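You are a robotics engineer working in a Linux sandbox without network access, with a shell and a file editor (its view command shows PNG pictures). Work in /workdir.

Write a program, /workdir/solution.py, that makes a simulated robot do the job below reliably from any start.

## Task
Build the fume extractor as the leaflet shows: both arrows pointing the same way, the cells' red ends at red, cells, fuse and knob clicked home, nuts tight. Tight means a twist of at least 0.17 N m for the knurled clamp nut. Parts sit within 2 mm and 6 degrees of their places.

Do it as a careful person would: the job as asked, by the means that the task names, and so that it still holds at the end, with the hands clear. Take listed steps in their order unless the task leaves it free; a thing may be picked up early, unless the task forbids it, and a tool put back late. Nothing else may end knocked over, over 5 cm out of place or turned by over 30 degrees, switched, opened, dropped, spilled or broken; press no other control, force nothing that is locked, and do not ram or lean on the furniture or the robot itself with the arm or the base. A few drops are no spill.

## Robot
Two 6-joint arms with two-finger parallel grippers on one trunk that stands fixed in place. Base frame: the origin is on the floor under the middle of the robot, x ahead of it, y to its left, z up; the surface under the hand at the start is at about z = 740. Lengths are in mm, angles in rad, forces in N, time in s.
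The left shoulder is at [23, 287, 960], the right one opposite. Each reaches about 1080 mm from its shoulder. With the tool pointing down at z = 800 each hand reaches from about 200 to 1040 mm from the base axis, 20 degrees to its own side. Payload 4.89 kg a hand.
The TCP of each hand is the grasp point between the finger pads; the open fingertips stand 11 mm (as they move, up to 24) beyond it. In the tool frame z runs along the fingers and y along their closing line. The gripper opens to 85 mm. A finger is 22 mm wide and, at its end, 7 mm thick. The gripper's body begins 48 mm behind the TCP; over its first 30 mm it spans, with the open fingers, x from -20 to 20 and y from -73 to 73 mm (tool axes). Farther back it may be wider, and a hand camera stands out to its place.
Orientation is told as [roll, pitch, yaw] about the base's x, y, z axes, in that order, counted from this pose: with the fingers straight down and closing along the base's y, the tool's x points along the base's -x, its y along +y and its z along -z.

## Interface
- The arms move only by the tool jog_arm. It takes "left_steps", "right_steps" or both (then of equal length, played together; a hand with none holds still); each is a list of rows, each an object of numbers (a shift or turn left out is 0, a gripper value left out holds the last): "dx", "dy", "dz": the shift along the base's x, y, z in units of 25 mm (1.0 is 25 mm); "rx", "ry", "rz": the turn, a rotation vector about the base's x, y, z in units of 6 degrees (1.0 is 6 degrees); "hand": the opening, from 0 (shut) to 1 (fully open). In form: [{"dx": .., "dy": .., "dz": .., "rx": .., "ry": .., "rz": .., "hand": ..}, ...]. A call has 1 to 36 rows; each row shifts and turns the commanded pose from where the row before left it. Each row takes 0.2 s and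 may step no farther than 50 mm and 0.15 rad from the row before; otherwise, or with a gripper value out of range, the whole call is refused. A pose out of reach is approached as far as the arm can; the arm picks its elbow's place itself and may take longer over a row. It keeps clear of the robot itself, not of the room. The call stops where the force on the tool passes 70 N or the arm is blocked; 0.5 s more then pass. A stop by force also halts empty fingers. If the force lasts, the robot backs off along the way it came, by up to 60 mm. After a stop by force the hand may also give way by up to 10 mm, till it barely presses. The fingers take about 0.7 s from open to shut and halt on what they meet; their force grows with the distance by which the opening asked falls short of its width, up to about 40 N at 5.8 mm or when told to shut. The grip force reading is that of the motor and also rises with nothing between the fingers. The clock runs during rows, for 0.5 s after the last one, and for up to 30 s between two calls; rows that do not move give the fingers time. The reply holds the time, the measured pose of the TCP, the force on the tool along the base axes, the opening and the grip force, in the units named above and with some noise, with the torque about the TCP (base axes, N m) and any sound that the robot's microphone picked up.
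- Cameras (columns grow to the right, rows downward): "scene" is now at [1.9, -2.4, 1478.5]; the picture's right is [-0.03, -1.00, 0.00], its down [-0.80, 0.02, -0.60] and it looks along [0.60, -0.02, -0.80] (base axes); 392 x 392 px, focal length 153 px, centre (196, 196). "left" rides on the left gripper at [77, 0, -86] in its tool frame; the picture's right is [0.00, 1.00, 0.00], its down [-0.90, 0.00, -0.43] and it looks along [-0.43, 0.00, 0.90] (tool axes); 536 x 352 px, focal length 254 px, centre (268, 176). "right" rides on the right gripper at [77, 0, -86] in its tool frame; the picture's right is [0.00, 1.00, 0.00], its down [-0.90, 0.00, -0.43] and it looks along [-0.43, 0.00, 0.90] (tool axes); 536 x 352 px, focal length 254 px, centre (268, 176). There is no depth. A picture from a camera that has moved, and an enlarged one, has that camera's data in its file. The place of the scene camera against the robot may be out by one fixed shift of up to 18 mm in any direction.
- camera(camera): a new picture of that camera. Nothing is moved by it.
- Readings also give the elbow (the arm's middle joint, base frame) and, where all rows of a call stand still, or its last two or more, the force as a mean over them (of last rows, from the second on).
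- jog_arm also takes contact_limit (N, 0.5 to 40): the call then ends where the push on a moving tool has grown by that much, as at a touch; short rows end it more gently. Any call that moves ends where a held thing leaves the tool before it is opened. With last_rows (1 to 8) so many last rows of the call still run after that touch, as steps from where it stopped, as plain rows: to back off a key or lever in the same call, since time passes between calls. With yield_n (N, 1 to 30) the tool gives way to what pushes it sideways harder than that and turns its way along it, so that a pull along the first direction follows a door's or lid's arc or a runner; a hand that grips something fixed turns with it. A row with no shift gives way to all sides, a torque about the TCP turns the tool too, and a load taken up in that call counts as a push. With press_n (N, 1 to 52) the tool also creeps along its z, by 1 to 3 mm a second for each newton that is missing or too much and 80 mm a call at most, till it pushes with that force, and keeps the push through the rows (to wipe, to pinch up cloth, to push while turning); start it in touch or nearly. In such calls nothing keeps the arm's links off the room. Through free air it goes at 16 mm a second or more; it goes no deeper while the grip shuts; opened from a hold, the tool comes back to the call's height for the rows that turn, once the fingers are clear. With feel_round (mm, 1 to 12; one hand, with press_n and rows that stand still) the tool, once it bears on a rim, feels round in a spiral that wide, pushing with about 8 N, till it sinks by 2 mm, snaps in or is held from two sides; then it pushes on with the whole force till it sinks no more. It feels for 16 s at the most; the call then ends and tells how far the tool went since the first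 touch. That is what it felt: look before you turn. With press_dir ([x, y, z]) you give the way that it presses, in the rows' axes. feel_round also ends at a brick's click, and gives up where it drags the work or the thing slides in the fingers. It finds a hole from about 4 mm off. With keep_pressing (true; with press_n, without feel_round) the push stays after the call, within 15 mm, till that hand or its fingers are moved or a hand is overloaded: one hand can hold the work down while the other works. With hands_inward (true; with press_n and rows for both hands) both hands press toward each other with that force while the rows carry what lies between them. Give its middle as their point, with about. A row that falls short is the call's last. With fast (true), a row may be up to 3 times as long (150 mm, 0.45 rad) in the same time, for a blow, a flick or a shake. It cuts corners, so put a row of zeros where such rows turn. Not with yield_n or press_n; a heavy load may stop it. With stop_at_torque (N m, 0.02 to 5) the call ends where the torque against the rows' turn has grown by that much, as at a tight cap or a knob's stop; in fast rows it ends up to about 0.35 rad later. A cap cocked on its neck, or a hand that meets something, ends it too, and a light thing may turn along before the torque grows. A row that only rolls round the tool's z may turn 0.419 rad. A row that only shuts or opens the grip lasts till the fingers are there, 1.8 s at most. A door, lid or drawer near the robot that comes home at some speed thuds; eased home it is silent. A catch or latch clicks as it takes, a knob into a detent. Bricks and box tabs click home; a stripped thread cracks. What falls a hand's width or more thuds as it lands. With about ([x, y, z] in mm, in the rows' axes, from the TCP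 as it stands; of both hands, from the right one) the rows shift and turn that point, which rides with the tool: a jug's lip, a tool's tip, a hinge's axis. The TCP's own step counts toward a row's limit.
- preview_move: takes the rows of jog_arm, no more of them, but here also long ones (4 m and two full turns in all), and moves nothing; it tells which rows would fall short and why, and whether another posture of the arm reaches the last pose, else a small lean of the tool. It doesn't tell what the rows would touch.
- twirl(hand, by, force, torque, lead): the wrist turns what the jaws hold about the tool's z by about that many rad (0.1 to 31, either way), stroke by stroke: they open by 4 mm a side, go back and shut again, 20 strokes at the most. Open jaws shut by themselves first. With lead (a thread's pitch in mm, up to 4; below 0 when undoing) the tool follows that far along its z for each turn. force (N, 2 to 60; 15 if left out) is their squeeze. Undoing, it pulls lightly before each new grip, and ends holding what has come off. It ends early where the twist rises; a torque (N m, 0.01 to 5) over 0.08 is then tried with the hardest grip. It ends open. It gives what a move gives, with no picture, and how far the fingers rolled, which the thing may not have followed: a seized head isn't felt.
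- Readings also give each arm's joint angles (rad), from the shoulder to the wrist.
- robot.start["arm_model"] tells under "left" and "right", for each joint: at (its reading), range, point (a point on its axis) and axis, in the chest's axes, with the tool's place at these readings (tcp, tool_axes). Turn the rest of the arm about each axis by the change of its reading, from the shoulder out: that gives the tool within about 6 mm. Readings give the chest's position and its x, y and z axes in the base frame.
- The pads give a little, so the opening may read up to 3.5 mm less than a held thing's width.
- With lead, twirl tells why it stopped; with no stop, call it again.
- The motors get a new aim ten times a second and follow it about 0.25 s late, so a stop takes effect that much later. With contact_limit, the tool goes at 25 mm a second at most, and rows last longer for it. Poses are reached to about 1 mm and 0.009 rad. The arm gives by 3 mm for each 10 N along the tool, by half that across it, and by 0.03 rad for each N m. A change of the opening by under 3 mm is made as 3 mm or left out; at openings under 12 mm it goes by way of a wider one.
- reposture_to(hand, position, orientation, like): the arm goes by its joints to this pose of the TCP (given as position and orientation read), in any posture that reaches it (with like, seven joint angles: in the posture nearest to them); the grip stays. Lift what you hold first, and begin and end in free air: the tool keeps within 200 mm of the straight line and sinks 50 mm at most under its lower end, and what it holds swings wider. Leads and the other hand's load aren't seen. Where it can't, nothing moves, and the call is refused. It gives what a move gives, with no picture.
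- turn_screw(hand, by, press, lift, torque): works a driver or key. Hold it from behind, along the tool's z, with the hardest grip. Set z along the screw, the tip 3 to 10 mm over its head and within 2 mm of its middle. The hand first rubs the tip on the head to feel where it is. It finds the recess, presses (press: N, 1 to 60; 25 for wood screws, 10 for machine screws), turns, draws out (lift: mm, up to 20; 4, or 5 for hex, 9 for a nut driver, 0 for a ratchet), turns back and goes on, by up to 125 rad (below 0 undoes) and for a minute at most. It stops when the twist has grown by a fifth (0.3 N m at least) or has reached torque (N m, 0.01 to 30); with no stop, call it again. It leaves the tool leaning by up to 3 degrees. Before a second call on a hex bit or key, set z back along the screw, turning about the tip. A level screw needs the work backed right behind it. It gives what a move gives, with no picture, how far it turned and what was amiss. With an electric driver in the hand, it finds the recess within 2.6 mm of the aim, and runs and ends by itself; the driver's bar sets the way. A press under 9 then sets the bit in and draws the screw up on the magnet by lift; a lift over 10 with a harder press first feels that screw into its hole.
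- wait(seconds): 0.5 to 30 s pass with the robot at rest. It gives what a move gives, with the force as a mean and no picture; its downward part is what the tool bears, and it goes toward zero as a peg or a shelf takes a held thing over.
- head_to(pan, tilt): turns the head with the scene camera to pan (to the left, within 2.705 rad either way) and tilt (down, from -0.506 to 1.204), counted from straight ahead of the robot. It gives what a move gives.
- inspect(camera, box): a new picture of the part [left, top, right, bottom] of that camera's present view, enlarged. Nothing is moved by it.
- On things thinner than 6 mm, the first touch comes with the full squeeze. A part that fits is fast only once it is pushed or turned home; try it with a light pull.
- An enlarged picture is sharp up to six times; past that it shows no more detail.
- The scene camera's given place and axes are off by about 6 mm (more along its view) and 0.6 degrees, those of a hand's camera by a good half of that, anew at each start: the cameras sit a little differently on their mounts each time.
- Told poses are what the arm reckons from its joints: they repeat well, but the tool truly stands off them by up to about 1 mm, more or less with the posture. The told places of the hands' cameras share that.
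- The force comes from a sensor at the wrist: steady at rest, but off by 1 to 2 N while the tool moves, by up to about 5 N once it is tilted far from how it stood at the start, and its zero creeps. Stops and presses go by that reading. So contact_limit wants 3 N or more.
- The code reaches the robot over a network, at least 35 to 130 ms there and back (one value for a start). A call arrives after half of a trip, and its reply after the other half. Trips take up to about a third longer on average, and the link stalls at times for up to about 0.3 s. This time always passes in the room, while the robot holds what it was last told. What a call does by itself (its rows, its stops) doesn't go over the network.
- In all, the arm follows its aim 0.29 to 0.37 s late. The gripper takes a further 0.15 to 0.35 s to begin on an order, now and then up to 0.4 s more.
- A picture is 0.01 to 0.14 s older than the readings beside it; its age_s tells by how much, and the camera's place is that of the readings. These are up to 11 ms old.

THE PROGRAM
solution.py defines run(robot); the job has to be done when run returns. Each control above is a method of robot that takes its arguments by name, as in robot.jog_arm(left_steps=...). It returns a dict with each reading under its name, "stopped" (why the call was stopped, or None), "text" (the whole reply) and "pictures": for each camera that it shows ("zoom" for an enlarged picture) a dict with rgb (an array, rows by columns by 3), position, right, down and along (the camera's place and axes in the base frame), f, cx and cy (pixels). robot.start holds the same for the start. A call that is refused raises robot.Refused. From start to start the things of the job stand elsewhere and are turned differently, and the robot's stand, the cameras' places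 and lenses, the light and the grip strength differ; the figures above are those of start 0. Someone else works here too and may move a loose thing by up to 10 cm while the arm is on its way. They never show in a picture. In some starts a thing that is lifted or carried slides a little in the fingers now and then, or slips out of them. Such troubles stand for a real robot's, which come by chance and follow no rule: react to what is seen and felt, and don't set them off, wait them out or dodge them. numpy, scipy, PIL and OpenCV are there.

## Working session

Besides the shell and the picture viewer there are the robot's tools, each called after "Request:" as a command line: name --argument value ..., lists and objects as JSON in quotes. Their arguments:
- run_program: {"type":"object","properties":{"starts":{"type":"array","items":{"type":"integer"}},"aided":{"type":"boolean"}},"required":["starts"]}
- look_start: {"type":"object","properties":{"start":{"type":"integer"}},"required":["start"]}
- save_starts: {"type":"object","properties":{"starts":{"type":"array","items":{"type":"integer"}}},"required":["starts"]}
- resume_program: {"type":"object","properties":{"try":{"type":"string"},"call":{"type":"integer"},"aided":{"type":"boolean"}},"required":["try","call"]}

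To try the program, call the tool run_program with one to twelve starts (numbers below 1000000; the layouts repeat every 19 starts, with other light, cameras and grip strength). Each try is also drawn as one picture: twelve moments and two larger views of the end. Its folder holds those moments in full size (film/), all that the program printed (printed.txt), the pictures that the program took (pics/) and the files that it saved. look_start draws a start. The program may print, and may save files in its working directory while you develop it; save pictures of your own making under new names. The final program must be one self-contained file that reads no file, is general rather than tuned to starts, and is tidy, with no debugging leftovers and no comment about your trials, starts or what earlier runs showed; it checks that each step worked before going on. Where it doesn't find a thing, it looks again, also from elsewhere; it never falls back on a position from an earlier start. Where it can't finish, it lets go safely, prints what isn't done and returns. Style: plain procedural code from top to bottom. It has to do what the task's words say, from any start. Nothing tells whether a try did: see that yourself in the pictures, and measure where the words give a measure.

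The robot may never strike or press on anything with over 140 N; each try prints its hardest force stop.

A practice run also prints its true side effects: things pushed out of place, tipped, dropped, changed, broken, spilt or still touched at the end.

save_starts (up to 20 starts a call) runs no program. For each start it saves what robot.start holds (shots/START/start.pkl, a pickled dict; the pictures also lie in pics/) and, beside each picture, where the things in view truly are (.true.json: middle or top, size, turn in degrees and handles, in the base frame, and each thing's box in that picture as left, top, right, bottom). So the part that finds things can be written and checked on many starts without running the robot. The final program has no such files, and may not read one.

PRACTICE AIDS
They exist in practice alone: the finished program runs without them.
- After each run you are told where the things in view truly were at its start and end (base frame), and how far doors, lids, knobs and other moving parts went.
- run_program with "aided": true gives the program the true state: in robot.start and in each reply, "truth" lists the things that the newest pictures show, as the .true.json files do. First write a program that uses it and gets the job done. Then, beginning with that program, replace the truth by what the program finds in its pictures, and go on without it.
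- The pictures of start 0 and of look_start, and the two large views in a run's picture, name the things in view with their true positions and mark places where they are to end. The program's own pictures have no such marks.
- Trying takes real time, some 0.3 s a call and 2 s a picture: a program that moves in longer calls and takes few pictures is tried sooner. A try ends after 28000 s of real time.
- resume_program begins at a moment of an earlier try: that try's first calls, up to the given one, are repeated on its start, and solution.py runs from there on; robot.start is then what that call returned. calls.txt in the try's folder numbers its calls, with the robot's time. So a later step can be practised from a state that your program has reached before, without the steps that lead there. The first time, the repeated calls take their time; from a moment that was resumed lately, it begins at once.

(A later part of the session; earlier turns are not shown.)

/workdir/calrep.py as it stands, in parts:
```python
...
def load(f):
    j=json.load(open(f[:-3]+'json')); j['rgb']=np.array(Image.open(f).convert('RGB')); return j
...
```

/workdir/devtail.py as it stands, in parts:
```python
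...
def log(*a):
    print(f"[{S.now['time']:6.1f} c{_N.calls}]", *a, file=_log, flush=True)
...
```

```bash
cd /workdir; for n in "inner cell" "outer cell" "fuse" "knob" "cover" "near nut" "far nut" "fan"; do echo "== $n"; grep -h "======= done $n True" runs/03[578]_*/log.txt runs/040_*/log.txt | sed -e 's/.*True \[//; s/\]//' | awk '{printf "(%.1f %.1f %.1f) ", $1,$2,$3}'; echo; done; ls runs/040_start130 | head -20; ls runs/040_start130/*o14[4-6]* 2>/dev/null
```

```text
== inner cell
(0.2 0.3 0.3) (0.1 0.1 0.4) (0.3 0.4 0.2) (0.5 0.6 0.3) (0.3 0.5 0.1) (0.3 -0.2 0.2) (0.2 0.2 0.1) (0.2 -0.1 0.3) (0.2 0.3 0.5) (0.1 -0.2 0.3) (0.5 0.5 0.7) (0.1 -0.3 0.4) (0.2 0.2 0.5) (0.3 0.3 0.4) (0.3 0.3 0.5) (0.3 0.7 0.3) (0.1 0.3 0.7) (0.1 0.2 0.5) (0.4 0.6 0.5) (0.2 -0.0 0.5) (0.3 0.3 0.8) (0.1 0.4 0.4) (0.2 -0.2 0.3) (0.2 -0.3 0.2) (0.2 0.6 0.7) (0.1 0.1 0.4) (0.2 0.4 0.4) (0.2 0.1 0.3) (0.2 0.5 0.8) (0.2 0.2 0.3) (0.1 0.0 0.4) (0.3 -0.1 0.2) (0.3 0.4 0.3) (0.1 -0.1 0.5) (0.2 0.6 0.2) (0.1 0.1 0.3) (0.1 0.1 0.2) 
== outer cell
(0.3 1.5 0.5) (0.3 0.8 1.0) (0.4 0.7 0.6) (0.2 0.2 0.3) (0.3 0.4 0.2) (0.3 0.1 0.2) (0.2 0.0 0.3) (0.1 0.1 0.5) (0.5 1.0 0.7) (0.5 0.9 0.4) (0.3 0.6 0.4) (0.3 0.1 0.5) (0.2 0.3 0.3) (0.5 0.3 0.5) (0.3 0.9 0.1) (0.5 0.6 0.1) (0.3 0.5 0.7) (0.4 0.5 0.5) (0.2 0.3 0.4) (0.4 0.7 0.4) (0.4 0.7 0.7) (0.3 0.5 0.5) (0.4 0.0 0.2) (0.5 0.3 1.5) (0.3 0.3 0.6) (0.4 0.4 0.4) (0.4 0.2 0.3) (0.4 0.2 0.3) (0.3 0.3 0.4) (0.4 0.7 0.4) (0.3 0.5 0.7) (0.4 1.1 1.9) (0.2 0.5 0.3) (0.5 0.2 0.3) (0.2 0.2 0.9) (0.2 0.3 0.7) (0.3 0.8 1.0) 
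== fuse
(0.3 0.4 0.3) (0.1 0.6 0.9) (0.6 0.5 0.6) (0.2 0.7 0.5) (0.4 -0.1 1.3) (0.4 -0.0 0.3) (0.3 -0.1 1.0) (0.4 0.8 0.1) (0.1 0.5 0.1) (0.2 0.2 0.1) (0.2 0.3 0.3) (0.4 0.4 0.8) (0.2 0.5 0.6) (0.6 0.3 0.3) (0.3 0.3 1.1) (0.4 0.4 0.4) (0.4 0.3 0.3) (0.5 0.5 0.1) (0.3 0.2 0.2) (0.2 0.8 0.2) (0.5 -0.2 1.0) (0.3 0.4 0.1) (0.2 0.4 0.9) (0.3 0.2 0.3) (0.2 -0.0 0.8) (0.5 0.4 0.5) (0.4 0.2 0.6) (0.5 0.7 0.4) (0.3 0.6 0.1) (0.3 0.2 0.3) (0.4 0.4 0.6) (0.4 0.3 0.7) (0.6 0.4 0.3) (0.2 -0.0 0.1) (0.3 0.7 0.2) (0.6 0.4 1.2) 
== knob
(0.3 -0.2 0.1) (0.3 -0.4 0.2) (0.4 -0.3 0.1) (0.4 -0.4 0.1) (0.2 -0.5 0.1) (0.3 -0.5 0.0) (0.3 -0.8 0.3) (0.4 -0.3 0.1) (0.3 -0.2 0.1) (0.3 -0.4 0.1) (0.4 -0.3 0.1) (0.3 -0.4 0.1) (0.4 -0.3 0.1) (0.5 -0.1 0.0) (0.6 -0.2 0.1) (0.4 -0.3 0.1) (0.4 -0.3 0.2) (0.6 -0.0 0.1) (0.2 -0.5 0.1) (0.4 -0.2 0.1) (0.2 -0.5 0.0) (0.4 -0.3 0.0) (0.2 -0.2 0.1) (0.5 -0.1 0.1) (0.2 -0.7 0.1) (0.4 -0.1 0.1) (0.3 -0.4 0.1) (0.4 -0.3 0.1) (0.3 -0.4 0.1) (0.2 -0.6 0.2) (0.3 -0.5 0.2) (0.3 -0.1 0.2) (0.3 -0.6 0.1) (0.2 -0.6 0.0) (0.7 0.2 0.0) (0.3 -0.3 0.1) 
== cover
(0.2 -0.2 0.2) (0.7 0.2 0.2) (0.3 -0.3 0.2) (0.3 -0.0 0.1) (0.3 -0.1 0.2) (0.5 -0.0 0.2) (0.7 -0.2 0.1) (0.1 0.0 0.3) (0.5 -0.5 0.2) (0.2 -0.1 0.2) (0.6 0.1 0.2) (0.9 -0.1 0.2) (0.5 -0.4 0.2) (0.0 -0.3 0.4) (0.4 0.1 0.3) (0.3 0.1 0.2) (0.6 -0.0 0.3) (0.3 -0.2 0.2) (0.2 -0.2 0.4) (0.2 -0.2 0.2) (0.2 -0.0 0.3) (0.1 -0.4 0.5) (0.3 -0.0 0.3) (0.6 -0.2 0.3) (0.5 -0.2 0.2) (0.4 0.1 0.1) (0.3 -0.1 0.2) (0.5 -0.5 0.3) (0.4 -0.3 0.1) (0.3 0.1 0.3) (0.8 -0.0 0.2) (0.3 -0.0 0.1) (0.4 -0.1 0.1) (0.3 0.4 0.2) (0.5 -0.2 0.2) (0.3 -0.3 0.1) 
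== near nut
(0.3 -0.2 0.1) (0.4 -0.1 0.1) (0.5 -0.4 0.1) (0.4 -0.1 0.1) (0.2 -0.3 0.1) (0.3 -0.5 0.0) (0.3 -0.0 0.2) (0.6 -0.1 0.1) (0.5 -0.2 0.1) (0.3 -0.3 0.1) (0.2 -0.8 0.1) (0.4 -0.4 0.1) (0.3 -0.1 0.1) (0.5 0.3 0.1) (0.3 -0.7 0.1) (0.3 -0.2 0.1) (0.3 -0.3 0.1) (0.3 -0.3 0.1) (0.3 -0.3 0.1) (0.3 -0.2 0.2) (0.5 -0.1 0.0) (0.3 -0.1 0.1) (0.4 -0.3 0.1) (0.4 -0.3 0.1) (0.4 -0.1 0.1) (0.4 -0.1 0.1) (0.4 -0.4 0.1) (0.4 -0.3 0.0) (0.3 -0.3 0.1) (0.5 -0.5 0.1) (0.4 -0.4 0.2) (0.3 -0.2 0.2) (0.4 -0.2 0.0) (0.6 -0.9 0.0) (0.4 -0.6 0.2) (0.4 -0.3 0.1) 
== far nut
(0.2 0.0 0.1) (0.1 -0.2 0.1) (0.4 0.0 0.1) (0.3 -0.4 0.1) (0.2 -0.2 0.1) (0.2 -0.1 0.1) (0.5 0.2 0.3) (0.2 -0.4 0.1) (0.2 -0.2 0.1) (0.0 -0.3 0.1) (0.1 -0.5 0.1) (0.1 -0.5 0.1) (0.3 0.1 0.1) (0.5 0.2 0.1) (0.4 0.1 0.1) (0.1 -0.4 0.1) (0.1 -0.4 0.1) (0.3 -0.5 0.1) (0.3 0.1 0.0) (0.2 -0.1 0.2) (0.1 -0.3 0.0) (0.2 -0.6 0.0) (0.3 0.1 0.1) (0.2 -0.1 0.1) (0.2 -0.7 0.1) (0.2 -0.2 0.1) (0.2 -0.5 0.1) (0.1 -0.2 0.0) (0.3 0.1 0.1) (0.3 -0.7 0.2) (0.1 -0.8 0.2) (0.4 -0.3 0.2) (0.1 -0.2 0.0) (0.1 -0.3 0.0) (0.1 -0.7 0.2) (0.1 0.1 0.1) 
== fan
(0.3 0.1 0.2) (0.3 0.2 0.2) (0.2 -0.1 0.1) (0.5 0.4 0.2) (0.3 0.1 0.5) (0.2 0.1 0.1) (0.5 0.3 0.2) (0.4 0.1 0.1) (0.3 -0.0 0.4) (0.3 -0.1 0.1) (0.3 0.1 0.2) (0.5 -0.1 0.1) (0.4 0.1 0.1) (0.5 -0.0 0.1) (0.2 0.0 0.2) (0.4 0.8 0.3) (0.3 0.6 0.6) (0.2 -0.2 0.2) (0.6 -0.1 0.1) (0.3 0.2 0.2) (0.3 0.4 0.5) (0.4 0.4 0.2) (0.1 0.2 0.1) (0.5 -0.2 0.1) (0.3 0.3 0.2) (0.2 -0.3 0.1) (0.5 0.1 0.2) (0.5 0.4 0.2) (0.5 -0.5 0.2) (0.1 0.2 0.3) (0.3 0.2 0.2) (0.4 0.0 0.3) (0.1 0.1 0.6) (0.8 -0.4 0.1) (0.4 0.2 0.4) (0.4 -0.1 0.2) (0.4 0.0 0.2) (0.3 0.2 0.3) 
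calls.txt
film
film.png
log.txt
o001_s_cell.jpg
o002_s_cell.jpg
o003_s_cover.jpg
o004_s_knob.jpg
o005_s_nut.jpg
o006_s_nut.jpg
o007_s_carbon_filter.jpg
o008_s_knob.jpg
o009_s_fuse.jpg
o010_s_wire_guard.jpg
o011_s_dust_filter.jpg
o012_s_fan.jpg
o013_s_pleated_filter.jpg
o014_s_wire_guard.jpg
o015_fan.jpg
o016_r_fan.jpg
runs/040_start130/o144_cell.jpg
runs/040_start130/o145_r_cell.jpg
runs/040_start130/o146_r_cell.jpg
```

```bash
cd /workdir; cat expo.py; df -h /workdir | tail -1; du -sh runs shots
```

```text
import pickle,glob,numpy as np
rows=[]
for f in glob.glob('shots/*/start.pkl'):
    s=pickle.load(open(f,'rb')); n=int(f.split('/')[1])
    for h in ('left','right'):
        rgb=np.asarray(s['pictures'][h]['rgb'])
        m=np.median(rgb[:200].reshape(-1,3),0); rows.append((m.mean(),n,h,m,(rgb[:200].min(2)>250).mean().round(2),(rgb[:200].max(2)>250).mean().round(2)))
rows.sort(key=lambda r:r[0])
for r in rows[:10]+rows[-22:]: print(r)
print(len(rows))
/dev/vda        252G   20G   62G  25% /
18G	runs
181M	shots
```

Request:
save_starts --starts '[300,301,302,303,304,305,306,307,308,309,310,311,312,313,314,315,316,317,318,319]'

```text
shots/300: start.pkl, pics/000_scene.true.json, pics/000_right.true.json, pics/000_left.true.json
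shots/301: start.pkl, pics/000_scene.true.json, pics/000_right.true.json, pics/000_left.true.json
shots/302: start.pkl, pics/000_scene.true.json, pics/000_right.true.json, pics/000_left.true.json
shots/303: start.pkl, pics/000_scene.true.json, pics/000_right.true.json, pics/000_left.true.json
shots/304: start.pkl, pics/000_scene.true.json, pics/000_right.true.json, pics/000_left.true.json
shots/305: start.pkl, pics/000_scene.true.json, pics/000_right.true.json, pics/000_left.true.json
shots/306: start.pkl, pics/000_scene.true.json, pics/000_right.true.json, pics/000_left.true.json
shots/307: start.pkl, pics/000_scene.true.json, pics/000_right.true.json, pics/000_left.true.json
shots/308: start.pkl, pics/000_scene.true.json, pics/000_right.true.json, pics/000_left.true.json
shots/309: start.pkl, pics/000_scene.true.json, pics/000_right.true.json, pics/000_left.true.json
shots/310: start.pkl, pics/000_scene.true.json, pics/000_right.true.json, pics/000_left.true.json
shots/311: start.pkl, pics/000_scene.true.json, pics/000_right.true.json, pics/000_left.true.json
shots/312: start.pkl, pics/000_scene.true.json, pics/000_right.true.json, pics/000_left.true.json
shots/313: start.pkl, pics/000_scene.true.json, pics/000_right.true.json, pics/000_left.true.json
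shots/314: start.pkl, pics/000_scene.true.json, pics/000_right.true.json, pics/000_left.true.json
shots/315: start.pkl, pics/000_scene.true.json, pics/000_right.true.json, pics/000_left.true.json
shots/316: start.pkl, pics/000_scene.true.json, pics/000_right.true.json, pics/000_left.true.json
shots/317: start.pkl, pics/000_scene.true.json, pics/000_right.true.json, pics/000_left.true.json
shots/318: start.pkl, pics/000_scene.true.json, pics/000_right.true.json, pics/000_left.true.json
shots/319: start.pkl, pics/000_scene.true.json, pics/000_right.true.json, pics/000_left.true.json
```

Request:
save_starts --starts '[320,321,322,323,324,325,326,327,328,329,330,331,332,333,334,335,336,337,338,339]'

```text
shots/320: start.pkl, pics/000_scene.true.json, pics/000_right.true.json, pics/000_left.true.json
shots/321: start.pkl, pics/000_scene.true.json, pics/000_right.true.json, pics/000_left.true.json
shots/322: start.pkl, pics/000_scene.true.json, pics/000_right.true.json, pics/000_left.true.json
shots/323: start.pkl, pics/000_scene.true.json, pics/000_right.true.json, pics/000_left.true.json
shots/324: start.pkl, pics/000_scene.true.json, pics/000_right.true.json, pics/000_left.true.json
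shots/325: start.pkl, pics/000_scene.true.json, pics/000_right.true.json, pics/000_left.true.json
shots/326: start.pkl, pics/000_scene.true.json, pics/000_right.true.json, pics/000_left.true.json
shots/327: start.pkl, pics/000_scene.true.json, pics/000_right.true.json, pics/000_left.true.json
shots/328: start.pkl, pics/000_scene.true.json, pics/000_right.true.json, pics/000_left.true.json
shots/329: start.pkl, pics/000_scene.true.json, pics/000_right.true.json, pics/000_left.true.json
shots/330: start.pkl, pics/000_scene.true.json, pics/000_right.true.json, pics/000_left.true.json
shots/331: start.pkl, pics/000_scene.true.json, pics/000_right.true.json, pics/000_left.true.json
shots/332: start.pkl, pics/000_scene.true.json, pics/000_right.true.json, pics/000_left.true.json
shots/333: start.pkl, pics/000_scene.true.json, pics/000_right.true.json, pics/000_left.true.json
shots/334: start.pkl, pics/000_scene.true.json, pics/000_right.true.json, pics/000_left.true.json
shots/335: start.pkl, pics/000_scene.true.json, pics/000_right.true.json, pics/000_left.true.json
shots/336: start.pkl, pics/000_scene.true.json, pics/000_right.true.json, pics/000_left.true.json
shots/337: start.pkl, pics/000_scene.true.json, pics/000_right.true.json, pics/000_left.true.json
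shots/338: start.pkl, pics/000_scene.true.json, pics/000_right.true.json, pics/000_left.true.json
shots/339: start.pkl, pics/000_scene.true.json, pics/000_right.true.json, pics/000_left.true.json
```

Request:
save_starts --starts '[340,341,342,343,344,345,346,347,348,349,350,351,352,353,354,355,356,357,358,359]'

```text
shots/340: start.pkl, pics/000_scene.true.json, pics/000_right.true.json, pics/000_left.true.json
shots/341: start.pkl, pics/000_scene.true.json, pics/000_right.true.json, pics/000_left.true.json
shots/342: start.pkl, pics/000_scene.true.json, pics/000_right.true.json, pics/000_left.true.json
shots/343: start.pkl, pics/000_scene.true.json, pics/000_right.true.json, pics/000_left.true.json
shots/344: start.pkl, pics/000_scene.true.json, pics/000_right.true.json, pics/000_left.true.json
shots/345: start.pkl, pics/000_scene.true.json, pics/000_right.true.json, pics/000_left.true.json
shots/346: start.pkl, pics/000_scene.true.json, pics/000_right.true.json, pics/000_left.true.json
shots/347: start.pkl, pics/000_scene.true.json, pics/000_right.true.json, pics/000_left.true.json
shots/348: start.pkl, pics/000_scene.true.json, pics/000_right.true.json, pics/000_left.true.json
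shots/349: start.pkl, pics/000_scene.true.json, pics/000_right.true.json, pics/000_left.true.json
shots/350: start.pkl, pics/000_scene.true.json, pics/000_right.true.json, pics/000_left.true.json
shots/351: start.pkl, pics/000_scene.true.json, pics/000_right.true.json, pics/000_left.true.json
shots/352: start.pkl, pics/000_scene.true.json, pics/000_right.true.json, pics/000_left.true.json
shots/353: start.pkl, pics/000_scene.true.json, pics/000_right.true.json, pics/000_left.true.json
shots/354: start.pkl, pics/000_scene.true.json, pics/000_right.true.json, pics/000_left.true.json
shots/355: start.pkl, pics/000_scene.true.json, pics/000_right.true.json, pics/000_left.true.json
shots/356: start.pkl, pics/000_scene.true.json, pics/000_right.true.json, pics/000_left.true.json
shots/357: start.pkl, pics/000_scene.true.json, pics/000_right.true.json, pics/000_left.true.json
shots/358: start.pkl, pics/000_scene.true.json, pics/000_right.true.json, pics/000_left.true.json
shots/359: start.pkl, pics/000_scene.true.json, pics/000_right.true.json, pics/000_left.true.json
```

Request:
save_starts --starts '[360,361,362,363,364,365,366,367,368,369,370,371,372,373,374,375,376,377,378,379]'

```text
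shots/360: start.pkl, pics/000_scene.true.json, pics/000_right.true.json, pics/000_left.true.json
shots/361: start.pkl, pics/000_scene.true.json, pics/000_right.true.json, pics/000_left.true.json
shots/362: start.pkl, pics/000_scene.true.json, pics/000_right.true.json, pics/000_left.true.json
shots/363: start.pkl, pics/000_scene.true.json, pics/000_right.true.json, pics/000_left.true.json
shots/364: start.pkl, pics/000_scene.true.json, pics/000_right.true.json, pics/000_left.true.json
shots/365: start.pkl, pics/000_scene.true.json, pics/000_right.true.json, pics/000_left.true.json
shots/366: start.pkl, pics/000_scene.true.json, pics/000_right.true.json, pics/000_left.true.json
shots/367: start.pkl, pics/000_scene.true.json, pics/000_right.true.json, pics/000_left.true.json
shots/368: start.pkl, pics/000_scene.true.json, pics/000_right.true.json, pics/000_left.true.json
shots/369: start.pkl, pics/000_scene.true.json, pics/000_right.true.json, pics/000_left.true.json
shots/370: start.pkl, pics/000_scene.true.json, pics/000_right.true.json, pics/000_left.true.json
shots/371: start.pkl, pics/000_scene.true.json, pics/000_right.true.json, pics/000_left.true.json
shots/372: start.pkl, pics/000_scene.true.json, pics/000_right.true.json, pics/000_left.true.json
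shots/373: start.pkl, pics/000_scene.true.json, pics/000_right.true.json, pics/000_left.true.json
shots/374: start.pkl, pics/000_scene.true.json, pics/000_right.true.json, pics/000_left.true.json
shots/375: start.pkl, pics/000_scene.true.json, pics/000_right.true.json, pics/000_left.true.json
shots/376: start.pkl, pics/000_scene.true.json, pics/000_right.true.json, pics/000_left.true.json
shots/377: start.pkl, pics/000_scene.true.json, pics/000_right.true.json, pics/000_left.true.json
shots/378: start.pkl, pics/000_scene.true.json, pics/000_right.true.json, pics/000_left.true.json
shots/379: start.pkl, pics/000_scene.true.json, pics/000_right.true.json, pics/000_left.true.json
```

Request:
save_starts --starts '[380,381,382,383,384,385,386,387,388,389,390,391,392,393,394,395,396,397,398,399]'

```text
shots/380: start.pkl, pics/000_scene.true.json, pics/000_right.true.json, pics/000_left.true.json
shots/381: start.pkl, pics/000_scene.true.json, pics/000_right.true.json, pics/000_left.true.json
shots/382: start.pkl, pics/000_scene.true.json, pics/000_right.true.json, pics/000_left.true.json
shots/383: start.pkl, pics/000_scene.true.json, pics/000_right.true.json, pics/000_left.true.json
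shots/384: start.pkl, pics/000_scene.true.json, pics/000_right.true.json, pics/000_left.true.json
shots/385: start.pkl, pics/000_scene.true.json, pics/000_right.true.json, pics/000_left.true.json
shots/386: start.pkl, pics/000_scene.true.json, pics/000_right.true.json, pics/000_left.true.json
shots/387: start.pkl, pics/000_scene.true.json, pics/000_right.true.json, pics/000_left.true.json
shots/388: start.pkl, pics/000_scene.true.json, pics/000_right.true.json, pics/000_left.true.json
shots/389: start.pkl, pics/000_scene.true.json, pics/000_right.true.json, pics/000_left.true.json
shots/390: start.pkl, pics/000_scene.true.json, pics/000_right.true.json, pics/000_left.true.json
shots/391: start.pkl, pics/000_scene.true.json, pics/000_right.true.json, pics/000_left.true.json
shots/392: start.pkl, pics/000_scene.true.json, pics/000_right.true.json, pics/000_left.true.json
shots/393: start.pkl, pics/000_scene.true.json, pics/000_right.true.json, pics/000_left.true.json
shots/394: start.pkl, pics/000_scene.true.json, pics/000_right.true.json, pics/000_left.true.json
shots/395: start.pkl, pics/000_scene.true.json, pics/000_right.true.json, pics/000_left.true.json
shots/396: start.pkl, pics/000_scene.true.json, pics/000_right.true.json, pics/000_left.true.json
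shots/397: start.pkl, pics/000_scene.true.json, pics/000_right.true.json, pics/000_left.true.json
shots/398: start.pkl, pics/000_scene.true.json, pics/000_right.true.json, pics/000_left.true.json
shots/399: start.pkl, pics/000_scene.true.json, pics/000_right.true.json, pics/000_left.true.json
```

```bash
cd /workdir; cat > expo2.py <<'EOF'
import pickle,glob,numpy as np,cv2
R={}
for f in glob.glob('shots/*/start.pkl'):
    s=pickle.load(open(f,'rb')); n=int(f.split('/')[1])
    if n<200: continue
    for h in ('left','right'):
        p=s['pictures'][h]; rgb=np.asarray(p['rgb']); t=rgb[:200].reshape(-1,3)
        m=np.median(t,0); g=rgb[:200].astype(np.float32).mean(2)
        hp=g-cv2.GaussianBlur(g,(0,0),1.5); noise=1.48*np.median(np.abs(hp))*190/m.mean()
        G=rgb.astype(np.float32).mean(2)
        a=np.hypot(cv2.Sobel(G,5,1,0),cv2.Sobel(G,5,0,1)); B=cv2.GaussianBlur(G,(0,0),2); b=np.hypot(cv2.Sobel(B,5,1,0),cv2.Sobel(B,5,0,1))
        sharp=np.percentile(a,99.5)/np.percentile(b,99.5)
        R[n,h]=dict(bright=m.mean(),glare=(t.min(1)>250).mean(),noise=noise,sharp=sharp,cast=np.log(m[0]/m[2]),green=np.log(m[1]**2/m[0]/m[2])/2,f=p['f'])
print(len(R))
for k in ('bright','glare','noise','sharp','cast','green','f'):
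    o=sorted(R,key=lambda x:R[x][k]); fm=lambda x:f"{x[0]}{x[1][0]}:{R[x][k]:.2f}"
    print(k,'low',*map(fm,o[:6]),'| med',fm(o[len(o)//2]),'| high',*map(fm,o[-8:]))
ns=sorted({n for n,_ in R})
for k in ('bright','glare','noise','sharp'):
    o=sorted(ns,key=lambda n:R[n,'left'][k]+R[n,'right'][k]); fm=lambda n:f"{n}:{R[n,'left'][k]:.2f}/{R[n,'right'][k]:.2f}"
    print('both',k,*map(fm,o[:4]),'...',*map(fm,o[-5:]))
EOF
python3 expo2.py
```

```text
318
bright low 215l:112.33 245r:115.00 313l:118.00 331r:120.00 340r:121.33 361l:121.67 | med 257r:160.33 | high 246r:199.33 201l:199.67 202l:200.33 226r:200.67 325l:202.67 392l:202.67 210l:205.67 316l:211.00
glare low 219r:0.00 256l:0.00 248l:0.00 308l:0.00 308r:0.00 251l:0.00 | med 360r:0.00 | high 389r:0.00 202r:0.00 383l:0.00 309l:0.00 252l:0.00 328l:0.00 382r:0.00 395l:0.00
noise low 392l:0.61 396l:0.62 250l:0.71 343l:0.78 384r:0.78 221l:0.79 | med 208l:1.79 | high 374l:3.59 211r:3.60 386l:3.64 306r:3.67 333l:3.78 379l:3.83 331r:3.83 233l:4.05
sharp low 380l:1.80 200r:1.82 396r:1.82 332r:1.83 230l:1.84 344l:1.85 | med 254r:2.37 | high 342r:3.02 250r:3.02 207l:3.05 337l:3.07 354l:3.08 301r:3.10 241l:3.10 203l:3.13
cast low 248r:-0.03 302r:0.00 337r:0.01 376r:0.03 216r:0.03 378r:0.03 | med 208l:0.14 | high 326r:0.25 232r:0.25 301r:0.27 386l:0.28 205l:0.29 362r:0.29 201l:0.29 366l:0.38
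green low 324r:-0.07 333l:-0.05 323l:-0.05 253l:-0.04 376r:-0.04 235r:-0.04 | med 225r:0.01 | high 315l:0.05 358l:0.05 344l:0.05 301l:0.05 384l:0.05 331l:0.05 392l:0.06 362r:0.06
f low 219l:253.60 219r:253.60 256l:253.60 256r:253.60 248l:253.60 248r:253.60 | med 235r:253.60 | high 391l:253.60 391r:253.60 240l:253.60 240r:253.60 247l:253.60 247r:253.60 241l:253.60 241r:253.60
both bright 215:112.33/133.00 347:131.33/123.33 222:129.00/130.67 245:148.00/115.00 ... 201:199.67/175.33 326:191.67/185.33 351:192.33/190.00 244:191.33/197.67 246:199.00/199.33
both glare 201:0.00/0.00 207:0.00/0.00 208:0.00/0.00 209:0.00/0.00 ... 382:0.00/0.00 202:0.00/0.00 395:0.00/0.00 328:0.00/0.00 252:0.00/0.00
both noise 246:0.83/0.82 201:1.03/0.85 305:0.81/1.10 334:0.99/0.99 ... 333:3.78/2.31 310:3.26/3.03 342:3.05/3.59 336:3.16/3.49 211:3.29/3.60
both sharp 344:1.85/1.88 332:1.97/1.83 396:2.06/1.82 308:2.00/1.94 ... 207:3.05/2.64 328:2.83/2.89 367:2.75/3.00 363:2.98/2.78 215:2.87/2.89
```

Request:
save_starts --starts '[84,94]'

```text
shots/84: start.pkl, pics/000_scene.true.json, pics/000_right.true.json, pics/000_left.true.json
shots/94: start.pkl, pics/000_scene.true.json, pics/000_right.true.json, pics/000_left.true.json
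```

```bash
cd /workdir; python3 - <<'EOF'
import pickle,numpy as np
for n in (84,94):
    s=pickle.load(open(f'shots/{n}/start.pkl','rb'))
    for h in ('left','right'):
        t=np.asarray(s['pictures'][h]['rgb'])[:200].reshape(-1,3); print(n,h,np.median(t,0),(t.min(1)>250).mean())
EOF
rm -rf runs/00* runs/01* runs/02*; head -c 300 solution.py; wc -l solution.py
```

```text
84 left [255. 254. 254.] 0.6879291044776119
84 right [152. 138. 140.] 0.0
94 left [252. 253. 252.] 0.5280410447761194
94 right [176. 177. 163.] 9.328358208955224e-06
"""Builds the fume extractor in the leaflet's order.

The hands' cameras are first trued on the housing. Then each part is found by fitting its model to pictures, taken
with a hold that suits its seat, measured in the fingers, lowered by feel, fastened, and looked at before the next."""

import func1915 solution.py
```

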